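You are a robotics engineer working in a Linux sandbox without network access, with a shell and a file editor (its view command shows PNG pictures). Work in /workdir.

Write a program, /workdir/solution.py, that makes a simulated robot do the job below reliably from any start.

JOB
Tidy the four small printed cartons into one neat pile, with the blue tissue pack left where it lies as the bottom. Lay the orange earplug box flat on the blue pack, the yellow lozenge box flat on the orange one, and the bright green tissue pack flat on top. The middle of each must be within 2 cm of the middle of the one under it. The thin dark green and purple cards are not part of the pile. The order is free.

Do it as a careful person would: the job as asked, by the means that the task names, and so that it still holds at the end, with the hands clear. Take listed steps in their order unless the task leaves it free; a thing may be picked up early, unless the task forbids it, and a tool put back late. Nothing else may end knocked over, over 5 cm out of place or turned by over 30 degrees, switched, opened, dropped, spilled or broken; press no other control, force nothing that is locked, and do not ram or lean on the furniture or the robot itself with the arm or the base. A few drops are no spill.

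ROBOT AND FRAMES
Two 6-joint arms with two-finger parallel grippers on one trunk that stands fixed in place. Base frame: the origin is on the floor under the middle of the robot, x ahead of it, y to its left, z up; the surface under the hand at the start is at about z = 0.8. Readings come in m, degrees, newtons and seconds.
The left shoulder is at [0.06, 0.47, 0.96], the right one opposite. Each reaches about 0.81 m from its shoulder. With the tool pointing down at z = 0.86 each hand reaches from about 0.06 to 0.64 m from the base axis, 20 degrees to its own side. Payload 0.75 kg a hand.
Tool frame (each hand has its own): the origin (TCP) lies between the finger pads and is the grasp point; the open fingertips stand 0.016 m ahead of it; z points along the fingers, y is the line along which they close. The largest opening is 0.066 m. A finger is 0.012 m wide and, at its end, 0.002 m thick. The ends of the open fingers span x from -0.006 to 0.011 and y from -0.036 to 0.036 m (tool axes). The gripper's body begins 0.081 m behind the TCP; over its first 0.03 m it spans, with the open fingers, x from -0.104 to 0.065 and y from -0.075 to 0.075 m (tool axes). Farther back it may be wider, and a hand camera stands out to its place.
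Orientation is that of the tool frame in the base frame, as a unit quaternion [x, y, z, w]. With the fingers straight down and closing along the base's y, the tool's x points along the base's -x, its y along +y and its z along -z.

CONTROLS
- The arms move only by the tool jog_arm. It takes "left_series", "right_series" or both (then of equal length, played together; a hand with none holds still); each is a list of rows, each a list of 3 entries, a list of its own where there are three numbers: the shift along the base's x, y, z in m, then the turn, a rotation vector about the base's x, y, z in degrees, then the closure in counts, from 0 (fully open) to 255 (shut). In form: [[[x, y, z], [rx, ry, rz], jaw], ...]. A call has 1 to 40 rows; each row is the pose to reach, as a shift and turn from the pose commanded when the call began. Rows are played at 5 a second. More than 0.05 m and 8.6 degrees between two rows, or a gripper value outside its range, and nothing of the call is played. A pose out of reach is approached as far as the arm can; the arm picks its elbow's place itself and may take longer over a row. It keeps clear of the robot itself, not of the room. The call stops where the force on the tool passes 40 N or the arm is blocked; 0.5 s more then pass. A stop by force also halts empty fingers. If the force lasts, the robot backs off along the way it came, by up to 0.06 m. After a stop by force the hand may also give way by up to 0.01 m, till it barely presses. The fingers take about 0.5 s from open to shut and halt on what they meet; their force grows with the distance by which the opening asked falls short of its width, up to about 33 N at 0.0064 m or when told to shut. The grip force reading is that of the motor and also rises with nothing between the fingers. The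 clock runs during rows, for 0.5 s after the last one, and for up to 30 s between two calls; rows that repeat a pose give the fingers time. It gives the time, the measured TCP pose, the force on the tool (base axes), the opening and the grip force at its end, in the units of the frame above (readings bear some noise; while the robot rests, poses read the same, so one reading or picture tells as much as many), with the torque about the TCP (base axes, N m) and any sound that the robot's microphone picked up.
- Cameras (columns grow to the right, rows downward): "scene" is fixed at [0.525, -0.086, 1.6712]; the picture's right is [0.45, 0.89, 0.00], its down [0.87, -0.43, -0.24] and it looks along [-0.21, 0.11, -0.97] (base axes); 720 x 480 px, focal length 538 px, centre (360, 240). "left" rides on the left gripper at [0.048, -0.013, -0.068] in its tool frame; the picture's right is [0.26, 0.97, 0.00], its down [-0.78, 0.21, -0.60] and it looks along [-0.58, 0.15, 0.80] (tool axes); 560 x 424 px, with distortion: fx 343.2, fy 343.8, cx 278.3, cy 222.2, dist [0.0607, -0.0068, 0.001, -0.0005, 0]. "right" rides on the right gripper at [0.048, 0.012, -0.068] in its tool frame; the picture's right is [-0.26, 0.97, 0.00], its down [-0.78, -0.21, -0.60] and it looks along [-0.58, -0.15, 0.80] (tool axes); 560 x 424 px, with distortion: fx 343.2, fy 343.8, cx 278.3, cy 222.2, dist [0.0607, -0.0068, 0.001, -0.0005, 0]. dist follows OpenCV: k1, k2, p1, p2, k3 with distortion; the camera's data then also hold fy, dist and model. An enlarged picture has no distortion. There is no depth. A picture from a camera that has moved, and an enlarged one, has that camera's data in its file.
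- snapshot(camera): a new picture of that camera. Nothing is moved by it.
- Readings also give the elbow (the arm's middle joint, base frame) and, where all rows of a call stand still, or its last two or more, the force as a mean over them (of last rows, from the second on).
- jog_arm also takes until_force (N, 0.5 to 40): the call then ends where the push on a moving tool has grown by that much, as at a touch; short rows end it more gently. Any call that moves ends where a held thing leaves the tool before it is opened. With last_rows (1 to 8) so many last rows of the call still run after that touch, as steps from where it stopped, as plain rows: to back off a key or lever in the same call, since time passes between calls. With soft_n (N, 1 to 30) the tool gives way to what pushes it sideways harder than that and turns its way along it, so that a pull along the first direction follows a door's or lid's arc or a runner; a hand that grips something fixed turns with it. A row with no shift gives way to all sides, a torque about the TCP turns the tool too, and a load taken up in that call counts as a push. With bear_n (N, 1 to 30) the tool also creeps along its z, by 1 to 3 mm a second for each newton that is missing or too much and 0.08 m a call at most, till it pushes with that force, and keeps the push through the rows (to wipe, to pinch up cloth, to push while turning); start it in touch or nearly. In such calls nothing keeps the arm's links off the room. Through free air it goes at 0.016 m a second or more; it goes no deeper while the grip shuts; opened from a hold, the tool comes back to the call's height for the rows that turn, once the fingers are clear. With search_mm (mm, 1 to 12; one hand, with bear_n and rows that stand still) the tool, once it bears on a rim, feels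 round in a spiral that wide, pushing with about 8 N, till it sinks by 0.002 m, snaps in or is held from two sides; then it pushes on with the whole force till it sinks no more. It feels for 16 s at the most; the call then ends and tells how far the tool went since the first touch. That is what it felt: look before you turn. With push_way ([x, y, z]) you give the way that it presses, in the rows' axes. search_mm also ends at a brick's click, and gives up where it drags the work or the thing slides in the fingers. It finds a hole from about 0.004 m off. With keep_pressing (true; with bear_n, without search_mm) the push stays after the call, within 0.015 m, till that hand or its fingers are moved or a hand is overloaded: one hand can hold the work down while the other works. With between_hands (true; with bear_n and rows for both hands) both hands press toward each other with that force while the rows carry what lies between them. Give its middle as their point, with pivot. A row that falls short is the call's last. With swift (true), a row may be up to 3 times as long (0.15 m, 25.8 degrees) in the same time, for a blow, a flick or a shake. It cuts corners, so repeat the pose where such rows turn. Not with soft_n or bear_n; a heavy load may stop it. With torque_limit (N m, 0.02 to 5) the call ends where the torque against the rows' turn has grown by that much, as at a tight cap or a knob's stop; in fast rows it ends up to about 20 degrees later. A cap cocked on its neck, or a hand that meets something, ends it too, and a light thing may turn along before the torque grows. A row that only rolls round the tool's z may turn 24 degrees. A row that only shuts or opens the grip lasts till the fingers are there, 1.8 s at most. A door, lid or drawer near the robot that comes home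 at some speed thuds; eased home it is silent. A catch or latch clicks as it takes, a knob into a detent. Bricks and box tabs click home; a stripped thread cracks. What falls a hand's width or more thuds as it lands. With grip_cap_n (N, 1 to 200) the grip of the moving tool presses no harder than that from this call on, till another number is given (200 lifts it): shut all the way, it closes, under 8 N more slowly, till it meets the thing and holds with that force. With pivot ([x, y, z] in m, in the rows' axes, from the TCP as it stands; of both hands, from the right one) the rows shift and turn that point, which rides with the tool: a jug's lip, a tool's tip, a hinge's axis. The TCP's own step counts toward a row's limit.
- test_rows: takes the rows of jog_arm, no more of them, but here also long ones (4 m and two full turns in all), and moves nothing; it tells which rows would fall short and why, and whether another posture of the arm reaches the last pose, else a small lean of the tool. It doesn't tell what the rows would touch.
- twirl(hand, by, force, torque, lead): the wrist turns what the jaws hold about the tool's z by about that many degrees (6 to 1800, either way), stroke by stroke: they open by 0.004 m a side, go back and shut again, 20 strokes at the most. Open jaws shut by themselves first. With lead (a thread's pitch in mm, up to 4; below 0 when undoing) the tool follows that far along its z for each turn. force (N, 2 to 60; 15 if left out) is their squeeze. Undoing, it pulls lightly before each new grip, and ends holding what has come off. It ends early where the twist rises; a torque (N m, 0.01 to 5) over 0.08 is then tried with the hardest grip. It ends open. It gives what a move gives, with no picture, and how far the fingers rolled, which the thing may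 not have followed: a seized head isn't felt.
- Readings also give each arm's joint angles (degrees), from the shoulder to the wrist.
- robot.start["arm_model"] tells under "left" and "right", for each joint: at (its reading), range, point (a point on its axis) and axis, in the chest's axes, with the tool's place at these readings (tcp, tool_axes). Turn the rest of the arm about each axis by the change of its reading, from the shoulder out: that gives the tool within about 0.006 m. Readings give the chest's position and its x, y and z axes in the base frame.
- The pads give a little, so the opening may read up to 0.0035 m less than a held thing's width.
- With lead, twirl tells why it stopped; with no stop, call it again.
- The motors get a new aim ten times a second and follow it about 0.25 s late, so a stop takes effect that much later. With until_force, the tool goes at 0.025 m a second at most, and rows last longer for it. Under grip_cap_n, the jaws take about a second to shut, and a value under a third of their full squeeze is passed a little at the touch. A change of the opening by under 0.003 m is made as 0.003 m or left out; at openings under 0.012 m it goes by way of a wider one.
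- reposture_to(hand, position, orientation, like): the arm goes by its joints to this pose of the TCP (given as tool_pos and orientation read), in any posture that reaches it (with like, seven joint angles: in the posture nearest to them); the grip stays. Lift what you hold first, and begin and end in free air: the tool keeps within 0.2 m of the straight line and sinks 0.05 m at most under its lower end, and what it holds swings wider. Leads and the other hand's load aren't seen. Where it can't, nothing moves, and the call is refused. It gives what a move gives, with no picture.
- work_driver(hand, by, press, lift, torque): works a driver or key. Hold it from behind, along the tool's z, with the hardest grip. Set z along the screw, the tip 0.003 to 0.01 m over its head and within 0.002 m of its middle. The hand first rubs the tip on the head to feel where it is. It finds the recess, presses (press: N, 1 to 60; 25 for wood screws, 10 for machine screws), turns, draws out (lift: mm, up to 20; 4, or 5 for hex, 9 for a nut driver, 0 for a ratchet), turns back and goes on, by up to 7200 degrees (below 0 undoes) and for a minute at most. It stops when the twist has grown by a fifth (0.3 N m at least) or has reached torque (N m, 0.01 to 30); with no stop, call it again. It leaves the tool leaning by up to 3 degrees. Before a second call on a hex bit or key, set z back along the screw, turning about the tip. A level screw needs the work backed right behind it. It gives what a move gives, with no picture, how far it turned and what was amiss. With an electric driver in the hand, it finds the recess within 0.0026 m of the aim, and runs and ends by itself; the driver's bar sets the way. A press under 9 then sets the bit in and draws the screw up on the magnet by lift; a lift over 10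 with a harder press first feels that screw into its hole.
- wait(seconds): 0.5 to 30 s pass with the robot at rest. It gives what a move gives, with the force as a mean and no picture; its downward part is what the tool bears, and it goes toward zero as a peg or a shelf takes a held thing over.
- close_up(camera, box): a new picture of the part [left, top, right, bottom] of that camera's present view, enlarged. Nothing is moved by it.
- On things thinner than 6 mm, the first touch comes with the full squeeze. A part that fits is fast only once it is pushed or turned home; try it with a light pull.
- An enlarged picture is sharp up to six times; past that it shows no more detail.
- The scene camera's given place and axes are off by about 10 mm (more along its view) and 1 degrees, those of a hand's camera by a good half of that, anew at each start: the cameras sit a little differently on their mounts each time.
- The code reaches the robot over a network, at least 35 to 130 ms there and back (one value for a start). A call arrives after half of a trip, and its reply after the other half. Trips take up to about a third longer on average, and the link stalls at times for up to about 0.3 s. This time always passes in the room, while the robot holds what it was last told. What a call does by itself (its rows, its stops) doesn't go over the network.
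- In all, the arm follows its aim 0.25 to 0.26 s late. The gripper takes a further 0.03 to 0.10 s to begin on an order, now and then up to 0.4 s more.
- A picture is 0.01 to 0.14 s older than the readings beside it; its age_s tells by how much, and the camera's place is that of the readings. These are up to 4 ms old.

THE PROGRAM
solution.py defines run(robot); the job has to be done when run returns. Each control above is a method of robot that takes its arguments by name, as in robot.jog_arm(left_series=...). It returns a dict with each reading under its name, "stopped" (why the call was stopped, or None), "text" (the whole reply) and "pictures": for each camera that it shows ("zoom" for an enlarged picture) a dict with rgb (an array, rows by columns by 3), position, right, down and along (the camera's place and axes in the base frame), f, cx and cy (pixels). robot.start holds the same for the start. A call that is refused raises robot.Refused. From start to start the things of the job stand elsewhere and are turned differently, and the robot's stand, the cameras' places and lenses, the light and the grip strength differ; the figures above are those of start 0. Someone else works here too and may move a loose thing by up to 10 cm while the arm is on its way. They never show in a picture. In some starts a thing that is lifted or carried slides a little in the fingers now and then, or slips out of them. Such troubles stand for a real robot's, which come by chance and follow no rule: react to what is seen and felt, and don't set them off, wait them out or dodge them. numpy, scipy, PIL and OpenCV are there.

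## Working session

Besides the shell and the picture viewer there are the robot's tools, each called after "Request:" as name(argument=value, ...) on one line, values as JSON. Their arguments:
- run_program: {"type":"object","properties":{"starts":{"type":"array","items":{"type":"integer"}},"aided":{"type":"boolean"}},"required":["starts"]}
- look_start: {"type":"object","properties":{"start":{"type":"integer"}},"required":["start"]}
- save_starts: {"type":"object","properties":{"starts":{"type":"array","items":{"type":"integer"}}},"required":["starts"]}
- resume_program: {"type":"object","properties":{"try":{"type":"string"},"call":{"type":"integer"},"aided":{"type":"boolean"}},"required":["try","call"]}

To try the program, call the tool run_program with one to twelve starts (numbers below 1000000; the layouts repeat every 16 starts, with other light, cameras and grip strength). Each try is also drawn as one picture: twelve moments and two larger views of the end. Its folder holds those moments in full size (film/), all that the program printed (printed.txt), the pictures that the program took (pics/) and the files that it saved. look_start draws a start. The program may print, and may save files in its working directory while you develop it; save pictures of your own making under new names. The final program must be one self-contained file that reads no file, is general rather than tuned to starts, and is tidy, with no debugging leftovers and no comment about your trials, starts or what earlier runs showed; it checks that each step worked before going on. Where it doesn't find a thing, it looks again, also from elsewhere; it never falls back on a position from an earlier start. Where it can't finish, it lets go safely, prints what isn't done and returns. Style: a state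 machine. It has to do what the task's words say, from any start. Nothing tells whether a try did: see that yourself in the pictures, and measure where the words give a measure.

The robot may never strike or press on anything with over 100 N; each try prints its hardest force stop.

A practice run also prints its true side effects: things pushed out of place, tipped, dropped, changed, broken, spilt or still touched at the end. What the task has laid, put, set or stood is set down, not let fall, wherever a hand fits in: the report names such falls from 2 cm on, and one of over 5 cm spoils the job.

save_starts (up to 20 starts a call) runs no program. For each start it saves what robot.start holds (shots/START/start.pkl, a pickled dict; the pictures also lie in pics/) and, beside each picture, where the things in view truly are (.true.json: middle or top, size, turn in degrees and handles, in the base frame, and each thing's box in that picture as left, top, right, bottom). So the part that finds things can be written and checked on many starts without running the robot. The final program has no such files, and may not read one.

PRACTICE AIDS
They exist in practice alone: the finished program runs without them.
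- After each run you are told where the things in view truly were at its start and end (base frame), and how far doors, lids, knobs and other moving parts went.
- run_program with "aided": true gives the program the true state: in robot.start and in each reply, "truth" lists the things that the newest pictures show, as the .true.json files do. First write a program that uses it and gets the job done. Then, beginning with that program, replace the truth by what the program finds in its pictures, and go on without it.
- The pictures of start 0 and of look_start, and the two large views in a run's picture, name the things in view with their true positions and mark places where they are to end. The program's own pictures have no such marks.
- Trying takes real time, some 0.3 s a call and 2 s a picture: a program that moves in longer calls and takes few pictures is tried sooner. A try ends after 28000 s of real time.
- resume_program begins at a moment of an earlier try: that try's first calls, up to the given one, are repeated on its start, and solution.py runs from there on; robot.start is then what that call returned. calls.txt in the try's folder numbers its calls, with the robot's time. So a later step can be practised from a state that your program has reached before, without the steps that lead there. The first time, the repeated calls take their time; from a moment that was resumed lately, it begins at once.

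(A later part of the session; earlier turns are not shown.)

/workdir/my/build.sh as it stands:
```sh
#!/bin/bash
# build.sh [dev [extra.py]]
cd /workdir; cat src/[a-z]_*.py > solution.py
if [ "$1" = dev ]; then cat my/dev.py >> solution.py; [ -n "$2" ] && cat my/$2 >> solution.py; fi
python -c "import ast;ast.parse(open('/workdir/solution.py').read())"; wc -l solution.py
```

```bash
cd /workdir && my/build.sh dev && ls src && wc -l src/*.py solution.py && ls runs
```

```text
1502 solution.py
a_head.py
b_vision.py
c_find.py
d_room.py
d_scene.py
e_arm.py
f_plan.py
g_job.py
    88 src/a_head.py
   218 src/b_vision.py
   216 src/c_find.py
   110 src/d_room.py
    66 src/d_scene.py
   169 src/e_arm.py
   237 src/f_plan.py
   350 src/g_job.py
  1502 solution.py
  2956 total
002_start0
005_start6
006_start6
007_start15
007_start5
007_start9
008_start6
009_start0
009_start6
010_start0
010_start6
011_start1
011_start2
011_start3
011_start4
011_start5
011_start7
011_start8
012_start1
012_start10
012_start11
012_start12
012_start13
012_start14
012_start15
012_start2
012_start4
012_start5
012_start8
012_start9
013_start1
```

```bash
cd /workdir && cat src/a_*.py src/b_*.py
```

```text
"""Piles the orange, yellow and green cartons on the blue tissue pack."""

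import itertools
from dataclasses import dataclass, fields
from enum import Enum, auto

import cv2
import numpy as np
from scipy.spatial.transform import Rotation

PILE = ("blue", "orange", "yellow", "green")
HANDS = ("left", "right")
TABLE = 0.8
HALF = np.array([0.0425, 0.026, 0.0125])  # half a carton's length, width and thickness
THICKNESS = 2 * HALF[2]
OPENING = 0.066
UP = np.array([0.0, 0.0, 1.0])
SIGNS = np.array(list(itertools.product((-1, 1), repeat=3)), float)

# Corners of one finger in the tool frame; y counts from the edge of the opening.
FINGER = np.array([
    [0.0009, -0.0007, 0.016], [0.0106, -0.0007, 0.016], [0.0009, 0.0013, 0.016], [0.0106, 0.0013, 0.016],
    [-0.0207, 0.0052, -0.0452], [0.027, 0.0052, -0.0452], [-0.0207, 0.0271, -0.0452], [0.0232, 0.0271, -0.0452]])


# ---------------------------------------------------------------- geometry

def frame(position=(0, 0, 0), axes=np.eye(3)):
    pose = np.eye(4)
    pose[:3, :3], pose[:3, 3] = axes, position
    return pose


def turn(axis, degrees):
    return Rotation.from_euler(axis, degrees, degrees=True).as_matrix()


def apply(pose, points):
    return points @ np.swapaxes(pose[..., :3, :3], -1, -2) + (pose[..., None, :3, 3] if pose.ndim > 2 else pose[:3, 3])


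def nudged(pose, steps):
    """The pose shifted (m) and turned about its own origin (degrees), for one step or many."""
    steps = np.asarray(steps, float)
    out = np.broadcast_to(pose, steps.shape[:-1] + (4, 4)).copy()
    out[..., :3, :3] = Rotation.from_rotvec(steps[..., 3:], degrees=True).as_matrix() @ pose[:3, :3]
    out[..., :3, 3] += steps[..., :3]
    return out


def shifted(pose, shift):
    return frame(pose[:3, 3] + shift, pose[:3, :3])


def step_between(start, end):
    """The shift and turn that nudge one pose into another, for one pair or many."""
    turns = Rotation.from_matrix(end[..., :3, :3] @ np.swapaxes(start[..., :3, :3], -1, -2))
    return np.concatenate([end[..., :3, 3] - start[..., :3, 3], turns.as_rotvec(degrees=True)], axis=-1)


def heading(pose):
    return np.degrees(np.arctan2(pose[1, 0], pose[0, 0]))


def tilt(pose):
    return np.degrees(np.arccos(min(1.0, abs(pose[2, 2]))))


def apart(one, other):
    return np.linalg.norm(one[:2, 3] - other[:2, 3])


def lying(x, y, yaw, level=0):
    return frame((x, y, TABLE + HALF[2] + level * THICKNESS), turn("z", yaw))


def finger_corners(side, width):
    return (FINGER + (0, width / 2, 0)) * (1, side, 1)


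def ramp(values, low, high):
    return np.clip((values - low) / (high - low), 0, 1)


def padded_mean(values, filler, least):
    """The mean of the values, filled up to a least number of them."""
    return (values.sum() + filler * max(least - len(values), 0)) / max(len(values), least)


# ---------------------------------------------------------------- pictures

WOOD_CHROMA = np.array([0.246, 0.387])  # log red over green, log yellow over blue
HUES = {"orange": (60, 13), "yellow": (88, 13), "green": (160, 35), "blue": (-118, 24)}  # middle, half width
FAINT, TINT = 0.2, 0.12  # the contrast at which an edge counts half, and the weight of a colour that ends there


class View:
    """A picture without distortion, its colours relative to the table's wood, and its camera."""

    def __init__(self, picture):
        self.f, self.centre = picture["f"], np.array([picture["cx"], picture["cy"]], float)
        self.pose = frame(picture["position"], np.column_stack([picture[k] for k in ("right", "down", "along")]))
        rgb = picture["rgb"].astype(np.float32)
        self.hidden = np.zeros(rgb.shape[:2], bool)
        if "dist" in picture:
            ideal = np.array([[self.f, 0, self.centre[0]], [0, self.f, self.centre[1]], [0, 0, 1]])
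            real = ideal.copy()
            real[1, 1] = picture["fy"]
            maps = cv2.initUndistortRectifyMap(real, np.array(picture["dist"], float), None, ideal,
                                               rgb.shape[1::-1], cv2.CV_32FC1)
            self.hidden = cv2.remap(np.ones(rgb.shape[:2], np.float32), *maps, cv2.INTER_LINEAR) < 0.99
            rgb = cv2.remap(rgb, *maps, cv2.INTER_LINEAR, borderMode=cv2.BORDER_REPLICATE)
        self.rgb = rgb
        red, green, blue = cv2.split(np.log(cv2.GaussianBlur(rgb, (0, 0), 0.8) + 15))
        light, a, b = (red + green + blue) / 3, red - green, (red + green) / 2 - blue
        wood = (abs(a - WOOD_CHROMA[0]) < 0.1) & (abs(b - WOOD_CHROMA[1]) < 0.13)
        if wood.mean() > 0.05:
            a = a - np.clip(np.median(a[wood]) - WOOD_CHROMA[0], -0.06, 0.06)
            b = b - np.clip(np.median(b[wood]) - WOOD_CHROMA[1], -0.07, 0.07)
            self.light = light - np.percentile(light[wood], 70)
        else:
            self.light = light - np.median(light)
        self.features = np.dstack([0.6 * light, a, b]).astype(np.float32)
        self.chroma, self.hue = np.hypot(a, b), np.degrees(np.arctan2(b, a))

    @property
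    def eye(self):
        return self.pose[:3, 3]

    def project(self, points):
        local = (points - self.eye) @ self.pose[:3, :3]
        return local[..., :2] / np.maximum(local[..., 2:], 0.003) * self.f + self.centre

    def on_level(self, pixels, height):
        """Where the rays through these pixels meet a level plane."""
        rays = np.c_[(pixels - self.centre) / self.f, np.ones(len(pixels))] @ self.pose[:3, :3].T
        return self.eye + rays * ((height - self.eye[2]) / np.minimum(rays[:, 2], -1e-3))[:, None]

    def silhouette(self, points):
        mask = np.zeros(self.hidden.shape, np.uint8)
        cv2.fillConvexPoly(mask, cv2.convexHull(np.clip(self.project(points), -9000, 9000).round().astype(np.int32)), 1)
        return mask > 0

    def hue_near(self, middle, reach):
        return ramp(abs((self.hue - middle + 180) % 360 - 180), reach + 4, reach - 4)

    def colour(self, name):
        """How surely each pixel has this carton's colour, from 0 to 1."""
        if name == "orange":
            glare = np.clip(self.light, 0, 0.45)
            strength = ramp(self.chroma + 0.7 * glare, 0.62, 0.74) * ramp(self.features[..., 1] + 1.2 * glare, 0.38, 0.44)
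        else:
            strength = ramp(self.chroma, *{"yellow": (0.22, 0.38), "green": (0.08, 0.2), "blue": (0.14, 0.28)}[name])
        return strength * self.hue_near(*HUES[name])

    def likeness(self, name):
        """1 for the carton's colour, 0 for white print and -1 for everything else."""
        own = self.colour(name)
        white = ramp(self.light, 0.25, 0.45) * ramp(self.chroma, 0.4, 0.25)
        return own - (1 - own) * (1 - white)

    def grey(self):
        """The pixels with the dull, dark colour of the robot."""
        return (self.chroma < 0.16) & (self.light < -0.25)


@dataclass
class Outline:
    """Points on a solid's edges, in its own frame."""

    points: np.ndarray  # each with a second point a little farther along the edge
    inward: np.ndarray  # a point on the inner side of each
    rim: np.ndarray  # whether the edge is seen against the background
    change: np.ndarray = None  # for an edge in the print, the way in which the colour changes across it

    def __post_init__(self):
        if self.change is None:
            self.change = np.zeros((len(self.rim), 3))
        self.printed = self.change.any(1)
        self.weight = np.where(self.rim, 1.0, 0.5)

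    @staticmethod
    def join(parts):
        return Outline(*(np.concatenate([getattr(part, field.name) for part in parts]) for field in fields(Outline)))


class OutlineFit:
    """Lays a solid's outline on the edges of a picture, helped by a map of the solid's colour."""

    def __init__(self, view, likeness, hidden):
        self.view = view
        self.layers = np.dstack([view.features, likeness]).astype(np.float32)
        self.layers[hidden] = np.nan

    def outline(self, pose):
        raise NotImplementedError

    def _read(self, pixels):
        flat = pixels.reshape(len(pixels), -1, 2).astype(np.float32)
        values = cv2.remap(self.layers, flat[..., 0], flat[..., 1], cv2.INTER_LINEAR,
                           borderMode=cv2.BORDER_CONSTANT, borderValue=(np.nan,) * 4)
        return values.reshape(pixels.shape[:-1] + (4,))

    def _support(self, outline, pixels, normals, gap):
        """How much the picture looks like the solid's edges at these pixels; NaN where it can't be seen."""
        change = (self._read(pixels - gap * normals) - self._read(pixels + gap * normals))[..., :3]
        contrast = np.linalg.norm(change, axis=-1)
        tint = (self._read(pixels - (gap + 1) * normals) - self._read(pixels + (gap + 1) * normals))[..., 3]
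        return (np.where(outline.printed, (change * outline.change).sum(-1), contrast) / (contrast + FAINT)
                + TINT * outline.rim * tint)

    def _trace(self, outline, poses):
        """The pixels of the outline's points, and its outward normals there."""
        pixels = self.view.project(apply(poses, outline.points[:, 0]))
        along = self.view.project(apply(poses, outline.points[:, 1])) - pixels
        normals = along[..., ::-1] * (1, -1) / (np.linalg.norm(along, axis=-1, keepdims=True) + 1e-9)
        outward = pixels - self.view.project(apply(poses, outline.inward))
        return pixels, normals * np.sign((normals * outward).sum(-1, keepdims=True))

    def rate(self, pose, steps, gap):
        """The mean support of the outline for each of these nudges of the pose; unseen points get a middling one."""
        outline = self.outline(pose)
        support = self._support(outline, *self._trace(outline, nudged(pose, steps)), gap)
        return np.where(np.isnan(support), np.where(outline.printed, 0.2, 0.45), support) @ outline.weight / outline.weight.sum()

    def refine(self, pose, prior, spread, reach):
        """Draws the outline onto the edges within reach (pixels), holding the pose near the prior."""
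        probes = np.diag([1e-4] * 3 + [0.1] * 3)
        for window in np.r_[np.geomspace(reach, 1.5, 7), 1.5, 1.5]:
            outline = self.outline(pose)
            pixels, normals = self._trace(outline, pose)
            offsets = np.linspace(-2.5, 2.5, 21)[:, None] * window
            support = np.mean([self._support(outline, pixels + offsets[..., None] * normals + slide * normals[:, ::-1] * (1, -1),
                                             normals, max(1.2, 0.3 * window)) for slide in (-2, 0, 2)], axis=0)
            seen = ~np.isnan(support[7:14]).any(0)
            support = np.nan_to_num(support)
            belief = np.exp(12 * support - 0.5 * (offsets / window) ** 2)
            belief /= belief.sum(0)
            found = (belief * offsets).sum(0)
            variance = (belief * (offsets - found) ** 2).sum(0) + 0.3
            weight = seen * ramp((belief * support).sum(0), 0.15, 0.6) / (variance + found ** 2 / 2) * outline.weight
            moved = self.view.project(apply(nudged(pose, probes), outline.points[:, 0])) - pixels
            slopes = (moved * normals).sum(-1).T / probes.diagonal() * spread
            normal = slopes.T @ (slopes * weight[:, None]) + 4 * np.eye(6)
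            pull = slopes.T @ (weight * found) + 4 * step_between(pose, prior) / spread
            pose = nudged(pose, np.linalg.solve(normal, pull) * spread)
        return pose

    def quality(self, pose):
        """The share of the rim that is seen, and the mean support of the rim, of the inner edges and of the print."""
        outline = self.outline(pose)
        support = self._support(outline, *self._trace(outline, pose), 1.5)
        rim, ridges, printed = (support[part & ~np.isnan(support)]
                                for part in (outline.rim, ~outline.rim & ~outline.printed, outline.printed))
        return (len(rim) / outline.rim.sum(), padded_mean(rim, 0.0, 1), padded_mean(ridges, 0.4, 6), padded_mean(printed, 0.2, 20))

    def search(self, prior, spread, gap, tries=4):
        """The best fit from many nudges of the prior."""
        random = np.random.default_rng(0)
        steps = np.vstack([np.zeros(6), random.normal(size=(1500, 6)) * spread * (1, 1, 1, 0.6, 0.6, 1)])
        steps = steps[np.argsort(-self.rate(prior, steps, gap))[:40]]
        for scale in (0.35, 0.15):
            steps = np.vstack([steps, np.repeat(steps, 20, axis=0) + random.normal(size=(800, 6)) * spread * scale])
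            rating = self.rate(prior, steps, gap * (0.4 + scale)).reshape(-1)
            families = np.c_[rating[:40], rating[40:].reshape(40, 20)]
            best = families.argmax(1)
            pick = np.where(best == 0, np.arange(40), 40 + 20 * np.arange(40) + best - 1)
            steps = steps[pick[np.argsort(-families.max(1))]]
        fits = [self.refine(nudged(prior, step), prior, spread, gap * 0.7) for step in np.r_[steps[:tries], np.zeros((1, 6))]]
        return max(fits, key=lambda fit: self.rate(fit, np.zeros((1, 6)), 1.5)[0]
                   - 0.003 * ((step_between(prior, fit) / spread) ** 2).sum())


def edge_points(start, end, count):
    """Points along an edge, each with a second one just beyond it."""
    shares = (np.arange(count) + 0.7) / (count + 0.4)
    return start + np.stack([shares, shares + 0.01], axis=1)[..., None] * (end - start)


class FingersFit(OutlineFit):
    """The open fingers, in a view whose camera is given in the tool frame; poses turn about that camera."""

    def __init__(self, view):
        super().__init__(view, 2 * ramp(view.chroma, 0.3, 0.15) * ramp(view.light, 0.1, -0.25) - 1, view.hidden)

    def outline(self, pose):
        points, inward = [], []
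        for side in (-1, 1):
            ends = finger_corners(side, OPENING) - self.view.eye
            hull = cv2.convexHull(self.view.project(apply(pose, ends)).astype(np.float32), returnPoints=False)[:, 0]
            for first, second in zip(hull, np.roll(hull, -1)):
                first, second = sorted((first, second))
                if second >= 4 > first:
                    points.append(edge_points(ends[first], ends[first] + 0.6 * (ends[second] - ends[first]), 12))
                elif second < 4 and (second - first) != 2:
                    points.append(edge_points(ends[first], ends[second], 6))
            inward += [ends.mean(0)] * (sum(map(len, points)) - len(inward))
        return Outline(np.vstack(points), np.array(inward), np.ones(len(inward), bool))


def find_mount(view, tool):
    """The camera's true pose in the tool frame, from where it sees the open fingers, and the fit's support."""
    view.pose = np.linalg.inv(tool) @ view.pose
    fit, nominal = FingersFit(view), frame(view.eye)
    pose = fit.search(nominal, np.array([0.006, 0.005, 0.007, 0.6, 0.6, 0.6]), 10)
    return nominal @ np.linalg.inv(pose) @ view.pose, fit.quality(pose)[1]
```

```bash
cd /workdir && cat src/c_*.py src/d_*.py
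```

```text
# ---------------------------------------------------------------- finding things

FLAT = 6.0  # degrees of tilt up to which a carton counts as lying flat
TUMBLES = ([np.eye(3), turn("x", 90), turn("y", 90)]  # flat, on a long side, on an end, and leaning
           + [turn(axis, side * lean) for axis in "xy" for side in (-1, 1) for lean in (22, 40, 60)])
UNMOVED = (0.001, 0.001, 0.001, 1, 0.5, 1)  # how a held carton's pose may change: shifts and turns in the tool frame
IN_FINGERS = (0.006, 0.002, 0.006, 1.5, 6, 1.5)
GRID = np.array(list(itertools.product(*(np.linspace(-half, half, round(half / 0.002)) for half in HALF))))
SKIN = GRID[(abs(GRID) == HALF).any(1)]  # points all over a carton's faces


@dataclass
class Sighting:
    pose: np.ndarray
    seen: float  # the share of the outline that is in sight
    support: float  # how well the outline lies on edges
    ridges: float  # how well the edges between its faces do
    printed: float  # how well the carton's print, where it is known, lies on the picture
    fill: float  # how well the carton's colour fills the outline
    cover: float  # the share of that colour nearby that lies within the outline

    @property
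    def merit(self):
        return (self.support * min(1.0, 0.6 + self.seen / 2) + 0.4 * self.ridges + self.printed
                + 0.3 * self.fill + 0.6 * self.cover)

    @property
    def match(self):
        return self.support + self.printed - max(0.0, 0.85 - self.cover) if self.seen > 0.25 else 0.0

    @property
    def sound(self):
        """Whether outline and colour alone make it sure."""
        return self.seen > 0.4 and self.cover > 0.8 and self.support > 0.55 and self.fill > 0.12


def corners(pose, grow=0.0):
    return apply(pose, SIGNS * (HALF + grow))


def height_of(pose):
    """How far the carton's middle lies above its lowest corner."""
    return abs(pose[2, :3]) @ HALF


def level_of(pose):
    """How many cartons lie beneath this one."""
    return round((pose[2, 3] - height_of(pose) - TABLE) / THICKNESS)


def overlap(one, other):
    """Whether the ground plans of two cartons share more than a sliver."""
    plans = [cv2.convexHull((corners(pose, -0.002)[:, :2] * 1000).astype(np.float32)) for pose in (one, other)]
    return cv2.intersectConvexConvex(*plans)[0] > 20


def come_to_rest(pose, things):
    """The nearest pose in which a carton at this place would lie still on the table and these level boxes."""
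    along = np.cross(pose[:3, :3].T[abs(pose[2, :3]).argmin()], UP)
    axes = np.array([along, np.cross(along, UP)]) / np.linalg.norm(along)
    tips = np.array(list(itertools.product(range(-3, 4), repeat=2))) @ axes
    for degrees in (3, 3, 3, 1, 0.3):
        poses = nudged(pose, np.c_[0 * tips, degrees * tips])
        points = apply(poses, SKIN)
        ground = np.full(points.shape[:-1], TABLE)
        for thing, half in things:
            over = (abs(apply(np.linalg.inv(thing), points)[..., :2]) < half[:2] - 0.003).all(-1)
            ground[over] = np.maximum(ground[over], thing[2, 3] + half[2])
        poses[:, 2, 3] += (ground - points[..., 2]).max(1)
        pose = poses[poses[:, 2, 3].argmin()]
    return pose


def face_up(pose):
    return pose if pose[2, 2] >= 0 else pose @ frame(axes=turn("x", 180))


def read_print(view, pose):
    """The edges in the print on those faces of a carton that the view shows well, as one outline for each."""
    faces = []
    for axis, side in itertools.product(range(3), (-1, 1)):
        normal, (first, second) = side * np.eye(3)[axis], np.delete(np.eye(3), axis, 0)
        sight = apply(np.linalg.inv(pose), view.eye) - normal * HALF
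        if sight @ normal < 0.3 * np.linalg.norm(sight):
            continue
        cell = np.clip(1.6 * np.linalg.norm(sight) / view.f, 0.0003, 0.0005)
        u, v = np.meshgrid(*(np.arange(0.001 - HALF @ way, HALF @ way - 0.001, cell) for way in (first, second)))
        points = normal * HALF + u[..., None] * first + v[..., None] * second
        pixels = view.project(apply(pose, points)).astype(np.float32)
        face = cv2.remap(np.where(view.hidden[..., None], np.nan, view.features), pixels[..., 0], pixels[..., 1],
                         cv2.INTER_LINEAR, borderMode=cv2.BORDER_CONSTANT, borderValue=(np.nan,) * 3)
        slopes = np.nan_to_num(np.stack(np.gradient(cv2.GaussianBlur(face, (7, 7), 1.4), axis=(1, 0)), axis=2))
        ways, strengths, changes = np.linalg.svd(slopes, full_matrices=False)
        strength = np.pad((strengths[..., 0] - strengths[..., 1])[3:-3, 3:-3], 3)
        peaks = (strength == cv2.dilate(strength, np.ones((7, 7)))) & (strength > 0.012)
        across = ways[peaks][:, :, 0] @ (first, second) * cell
        if peaks.any():
            faces.append((normal, Outline(np.stack([points[peaks], points[peaks] + np.cross(normal, across)], axis=1),
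                                          points[peaks] + across, np.zeros(peaks.sum(), bool), changes[peaks][:, 0])))
    return faces


class CartonFit(OutlineFit):
    def __init__(self, view, name, covered=(), faces=()):
        """covered lists the corners of solids that stand before the carton; faces is its print, where known."""
        self.faces = faces
        self.likeness, self.own = view.likeness(name), view.colour(name) > 0.5
        self.hidden = view.hidden | (cv2.morphologyEx(view.grey().astype(np.uint8), cv2.MORPH_OPEN, np.ones((7, 7))) > 0)
        for solid in covered:
            self.hidden |= cv2.dilate(view.silhouette(solid).astype(np.uint8), np.ones((5, 5))) > 0
        super().__init__(view, self.likeness, self.hidden)

    def outline(self, pose):
        eye = (self.view.eye - pose[:3, 3]) @ pose[:3, :3]
        points, rim = [], []
        for axis, count in enumerate((14, 10, 4)):
            for corner in SIGNS[SIGNS[:, axis] < 0]:
                facing = np.delete(corner * eye > HALF, axis).sum()
                if facing:
                    points.append(edge_points(corner * HALF, corner * HALF + 2 * HALF * np.eye(3)[axis], count))
                    rim += [facing == 1] * count
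        prints = [face for normal, face in self.faces if (eye - normal * HALF) @ normal > 0.2 * np.linalg.norm(eye)]
        return Outline.join([Outline(np.vstack(points), np.zeros((len(rim), 3)), np.array(rim))] + prints)

    def cover(self, pose, any_shade=False):
        """The share of the carton's colour nearby that lies within the outline; mostly only the shades found there count."""
        within, nearby = (self.view.silhouette(corners(pose, grow)) & self.own & ~self.hidden for grow in (0.002, 0.015))
        shades = np.clip(self.view.features[..., 1:] / 0.1 + 20, 0, 39).astype(int) @ (40, 1)
        counts = np.bincount(shades[within], minlength=1600)
        spilt = (any_shade | (counts[shades[nearby & ~within]] > 0.02 * within.sum())).sum()
        return 1 - spilt / (spilt + within.sum() + (0.012 * self.pixels_per_metre(pose)) ** 2)

    def judge(self, pose):
        inside = self.view.silhouette(corners(pose)) & ~self.hidden
        return Sighting(pose, *self.quality(pose), self.likeness[inside].mean() if inside.any() else -1.0, self.cover(pose))

    def pixels_per_metre(self, pose):
        return self.view.f / np.linalg.norm(pose[:3, 3] - self.view.eye)

    def near(self, prior, spread):
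        """The carton's pose where it is known to within spread (three shifts, three turns)."""
        spread = np.array(spread, float)
        gap = np.clip(0.003 * self.pixels_per_metre(prior), 2, 10)
        return self.judge(self.search(prior, spread, gap))

    def patches(self, height):
        """The places, at this height, of the carton-sized patches of its colour, the largest first."""
        mask = cv2.morphologyEx((self.own & ~self.hidden).astype(np.uint8), cv2.MORPH_CLOSE, np.ones((5, 5)))
        mask = cv2.morphologyEx(mask, cv2.MORPH_OPEN, np.ones((3, 3)))
        _, _, stats, middles = cv2.connectedComponentsWithStats(mask)
        places = self.view.on_level(middles[1:], height)
        areas = stats[1:, cv2.CC_STAT_AREA] * (np.linalg.norm(places - self.view.eye, axis=1) / self.view.f) ** 2
        return [places[k] for k in np.argsort(-areas) if 0.0003 < areas[k] < 0.009]

    def around(self, place, floor, rest):
        """The best pose near a place for a carton that is tipped in this way, on a floor of this height."""
        span = np.arange(-0.024, 0.025, 0.004)
        steps = np.array([(x, y, 0, 0, 0, 0) for x in span for y in span])
        middle = floor + height_of(frame(axes=rest))
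        place = self.view.on_level(self.view.project(place)[None], middle + 0.005)[0]
        gap = max(2.0, 0.0035 * self.pixels_per_metre(frame(place)))
        starts = []
        for yaw in range(0, 180, 10):
            pose = frame((*place[:2], middle), turn("z", yaw) @ rest)
            rating = self.rate(pose, steps, gap)
            starts.append((rating.max(), nudged(pose, steps[rating.argmax()])))
        starts.sort(key=lambda entry: -entry[0])
        spread = np.array([0.02, 0.02, 0.002, 0.1, 0.1, 20])
        return max((self.judge(self.refine(pose, pose, spread, gap)) for _, pose in starts[:3]), key=lambda s: s.merit)

    def at_rest(self, pose, things):
        """The best fit near a pose among those in which the carton would lie still."""
        gap = max(2.0, 0.002 * self.pixels_per_metre(pose))
        for _ in range(3):
            rested = come_to_rest(pose, things)
            rested[:3, 3] = self.view.on_level(self.view.project(pose[:3, 3])[None], rested[2, 3])[0]
            loose = 1.5 if FLAT < tilt(rested) < 90 - FLAT else 0.02
            pose = self.refine(rested, rested, np.array([0.004, 0.004, 0.001 * loose, loose, loose, 3]), gap)
        return self.judge(face_up(pose))


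class HeldFit(CartonFit):
    """A carton between the fingers. What lies behind it changes on the way, so its print counts more than its edges."""

    EDGES = 0.3

    def outline(self, pose):
        outline = super().outline(pose)
        outline.weight[~outline.printed] *= self.EDGES
        return outline

    def track(self, pose, down):
        """The carton's pose in the tool frame, given the last one; it is taken to have slid only if the picture says so."""
        sightings = [self.near(pose, UNMOVED)] + [self.near(shifted(pose, sink * down), IN_FINGERS) for sink in (0, 0.012, 0.024)]
        scores = np.array([sighting.printed + self.EDGES * sighting.support for sighting in sightings]) + (0.05, 0, 0, 0)
        return sightings[scores.argmax()].pose if scores.max() > 0.4 else pose


def locate(view, closer, name, level, things, allowed):
    """The pose and print of a carton that lies in plain view, or None. closer gives a better view of a place."""
    fit, floor = CartonFit(view, name), TABLE + level * THICKNESS
    places = [place for place in fit.patches(floor + THICKNESS) if allowed(place)][:4]
    guesses = sorted((fit.around(place, floor, np.eye(3)) for place in places), key=lambda guess: -guess.merit)
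    for guess in guesses[:2]:
        place = guess.pose[:3, 3]
        fit = CartonFit(closer(place), name)
        best = fit.at_rest(guess.pose, things)
        if tilt(best.pose) > FLAT or not best.sound or best.support < 0.72:
            options = [fit.around(place, TABLE, rest) for rest in TUMBLES]
            best = max([best, options[0]] + [fit.at_rest(option.pose, things) for option in options],
                       key=lambda option: option.merit + 0.08 * (tilt(option.pose) < FLAT))
        if best.sound:
            return best.pose, read_print(fit.view, best.pose)
    return None


# ---------------------------------------------------------------- the room

GAME_HEIGHT, DESK_HEIGHT, CLUTTER_HEIGHT = 0.43, 0.09, 0.028  # the arcade game, its key desk, the calculator
TABLE_DEPTH, GAME_DEPTH, DESK_DEPTH = 0.42, 0.27, 0.37  # how far their fronts stand from the wall


def box(low, high, pose=np.eye(4)):
    """An obstacle as its pose and half sizes."""
    low, high = np.array(low, float), np.array(high, float)
    return pose @ frame((low + high) / 2), (high - low) / 2


def gaps(points, obstacles):
    """The distance from each point to the nearest obstacle, negative within one."""
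    least = np.full(points.shape[:-1], np.inf)
    for pose, half in obstacles:
        x, y, z = (abs(points @ axis - axis @ pose[:3, 3]) - size for axis, size in zip(pose[:3, :3].T, half))
        outside = np.sqrt(np.maximum(x, 0) ** 2 + np.maximum(y, 0) ** 2 + np.maximum(z, 0) ** 2)
        least = np.minimum(least, outside + np.minimum(np.maximum(np.maximum(x, y), z), 0))
    return least


def overhead(view, layer, x, y, height):
    """A picture layer as it lies on a level plane; NaN where the camera doesn't see."""
    pixels = view.project(np.stack([x, y, np.full_like(x, height)], axis=-1)).astype(np.float32)
    return cv2.remap(layer.astype(np.float32), pixels[..., 0], pixels[..., 1], cv2.INTER_LINEAR,
                     borderMode=cv2.BORDER_CONSTANT, borderValue=np.nan)


def find_table(view):
    """A frame on the table's back edge, x toward the wall, from whichever of its long edges are in sight."""
    wood = np.minimum(view.chroma, 0.4) * view.hue_near(57, 20)
    cell, kernel = 0.002, np.r_[np.ones(6), 0, -np.ones(6)][None] / 6
    depth, across = np.meshgrid(np.arange(0.1, 0.85, cell), np.arange(-0.25, 0.4, 0.005))
    span, edges = round(TABLE_DEPTH / cell), []
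    for yaw in np.arange(-4, 4.1, 0.5):
        x = depth - across * np.tan(np.radians(yaw))
        back, front = (np.nan_to_num(cv2.filter2D(overhead(view, layer, x, across, TABLE), -1, kernel)).mean(0)
                       for layer in (wood, wood * ramp(view.light, -1.0, -0.3)))
        rating = back[span:] - 0.3 * front[:-span]
        edges.append((rating.max(), yaw, depth[0, span + rating.argmax()]))
    _, yaw, back = max(edges)
    return frame((back, 0, TABLE), turn("z", yaw))


def game_boxes(edge, side):
    return [box((-GAME_DEPTH, side - 0.3, 0), (0, side, GAME_HEIGHT), edge),
            box((-DESK_DEPTH, side - 0.3, 0), (0, side, DESK_HEIGHT), edge)]


def find_game(view, edge, cartons):
    """The y, in the edge's frame, of the arcade game's inner side. Unseen, it is taken to stand just out of sight."""
    gold, navy = view.hue_near(80, 9) * (view.chroma > 0.7), view.hue_near(-99, 14) * (view.chroma > 0.25)
    mask = (gold > 0.5) | (navy > 0.5)
    for pose in cartons:
        mask &= ~view.silhouette(corners(pose, 0.005))
    mask = cv2.morphologyEx(mask.astype(np.uint8), cv2.MORPH_OPEN, np.ones((4, 4)))
    _, labels, stats, _ = cv2.connectedComponentsWithStats(mask)
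    rows, columns = np.nonzero(mask & (stats[labels, cv2.CC_STAT_AREA] > 150))
    pixels = np.c_[columns, rows].astype(float)
    foot, top = (apply(np.linalg.inv(edge), view.on_level(pixels, TABLE + rise)) for rise in (0, GAME_HEIGHT))
    side = np.minimum(foot[:, 1], top[:, 1])[(foot[:, 0] < -0.03) & (foot[:, 1] < -0.1)]
    if len(side) > 150:
        return np.sort(side)[-15]
    side = min([-0.15] + [pose[1, 3] - 0.1 for pose in cartons])
    while side > -0.5 and any(view.silhouette(apply(pose, SIGNS * half)).sum() > 600 for pose, half in game_boxes(edge, side)):
        side -= 0.01
    return side


def find_calculator(view, edge, cartons):
    """The calculator as an obstacle: a large pale thing on the table, full of dark print."""
    cell = 0.003
    x, y = np.meshgrid(np.arange(0.012 - TABLE_DEPTH, -0.02, cell), np.arange(-0.3, 0.7, cell))
    places = apply(edge, np.stack([x, y, 0 * x], axis=-1))
    pale = (view.chroma < 0.3) & (view.light > 0.1) & ((view.hue > 68) | (view.chroma < 0.08))
    for pose in cartons:
        pale &= ~view.silhouette(corners(pose, 0.004))
    pale, light = (overhead(view, layer, places[..., 0], places[..., 1], TABLE + 0.022) for layer in (pale, view.light))
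    mask = cv2.morphologyEx((pale > 0.5).astype(np.uint8), cv2.MORPH_CLOSE, np.ones((3, 3)))
    outlines = cv2.findContours(cv2.morphologyEx(mask, cv2.MORPH_OPEN, np.ones((2, 2))),
                                cv2.RETR_EXTERNAL, cv2.CHAIN_APPROX_SIMPLE)[0]
    found = []
    for hull in map(cv2.convexHull, outlines):
        inside = cv2.fillConvexPoly(np.zeros_like(mask), hull, 1) > 0
        if inside.sum() * cell ** 2 > 0.003 and (light[inside] < 0).mean() > 0.05:
            middle, size, yaw = cv2.minAreaRect(hull)
            pose = edge @ frame((x[0, 0] + middle[0] * cell, y[0, 0] + middle[1] * cell, 0), turn("z", yaw))
            half = np.array(size) * cell / 2 + 0.002
            found.append(box((*-half, 0), (*half, CLUTTER_HEIGHT), pose))
    return found


class Room:
    """The table, the wall behind it and the things on it that are no part of the job."""

    def __init__(self, view, cartons):
        self.edge = find_table(view)
        self.tall = [box((0.004, -2, -1), (1, 2, 2), self.edge)] + game_boxes(self.edge, find_game(view, self.edge, cartons))
        self.low = find_calculator(view, self.edge, cartons)

    def within(self, place, margin):
        x = apply(np.linalg.inv(self.edge), place)[..., 0]
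        return (x > margin - TABLE_DEPTH) & (x < -margin)

    def allows(self, place):
        """Whether a carton could be lying at this place."""
        return self.within(place, -0.02) and gaps(place, self.tall) > 0.005


# ---------------------------------------------------------------- the fixed camera

def ahead(place):
    """Whether a place lies roughly before the robot."""
    return 0.1 < place[0] < 0.8 and abs(place[1]) < 0.65


def moved_along(cartons, rider, seen):
    """The cartons' poses if all those that touched one of them have been moved with it to where it is seen."""
    old = cartons[rider]
    yaw = (heading(seen) - heading(old) + 90) % 180 - 90
    motion = frame((*seen[:2, 3], old[2, 3]), turn("z", yaw)) @ frame(-old[:3, 3])
    return {name: motion @ pose if overlap(pose, old) else pose for name, pose in cartons.items()}


class SceneCamera:
    """The camera above the table. Its frame is the one in which the job is planned."""

    def __init__(self, robot):
        self.robot = robot

    def wide(self):
        return View(self.robot.snapshot(camera="scene")["pictures"]["scene"])

    def close(self, wide, place):
        """An enlarged view of this place."""
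        size = np.array(wide.hidden.shape[::-1])
        half = np.array([1.5, 1.0]) * 0.075 * wide.f / np.linalg.norm(place - wide.eye)
        middle = np.clip(wide.project(place), half, size - half)
        part = np.r_[middle - half, middle + half].round().astype(int).tolist()
        return View(self.robot.close_up(camera="scene", box=part)["pictures"]["zoom"])

    def _buried(self, wide, name, old, above):
        """The pose of a carton under others: the old one, unless its colour shows elsewhere."""
        fit = CartonFit(self.close(wide, old[:3, 3]), name, [corners(pose) for pose in above])
        return old if fit.cover(old, any_shade=True) > 0.75 else fit.near(old, (0.016, 0.016, 0.001, 0.1, 0.1, 15)).pose

    def survey(self, wide, earlier, handled, room):
        """The cartons' poses and the prints of the uncovered ones, from the top down, given where they lay before."""
        levels = {name: level_of(earlier[name]) if name in earlier else 0 for name in PILE}
        cartons, prints = {}, {}
        for name in sorted(PILE, key=lambda name: (name != handled, -levels[name])):
            above = [pose for pose in cartons.values() if name in earlier and pose[2, 3] > earlier[name][2, 3] + 0.006
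                     and overlap(pose, earlier[name])]
            if above:
                cartons[name] = self._buried(wide, name, earlier[name], above)
                continue
            things = [(pose, HALF) for other, pose in {**earlier, **cartons}.items() if other != name and tilt(pose) < FLAT
                      and (other not in cartons or level_of(pose) <= levels[name])]
            found = locate(wide, lambda place: self.close(wide, place), name, levels[name],
                           things + (room.low if room else []), room.allows if room else ahead)
            if found:
                cartons[name], prints[name] = found
        for lost, rider in itertools.product(set(earlier) - set(cartons), set(earlier) & set(cartons)):
            if overlap(earlier[lost], earlier[rider]) and apart(cartons[rider], earlier[rider]) > 0.02:
                return self.survey(wide, moved_along(earlier, rider, cartons[rider]), None, room)
        return cartons, prints

    def has_moved(self, name, pose, room):
        """Whether a carton plainly lies at another place nearby."""
        fit = CartonFit(self.wide(), name)
        sightings = [fit.around(place, pose[2, 3] - HALF[2], np.eye(3)) for place in fit.patches(pose[2, 3] + HALF[2])
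                     if room.allows(place) and 0.02 < apart(frame(place), pose) < 0.15]
        return any(seen.sound and seen.support > 0.7 and apart(seen.pose, pose) > 0.02 for seen in sightings)
```

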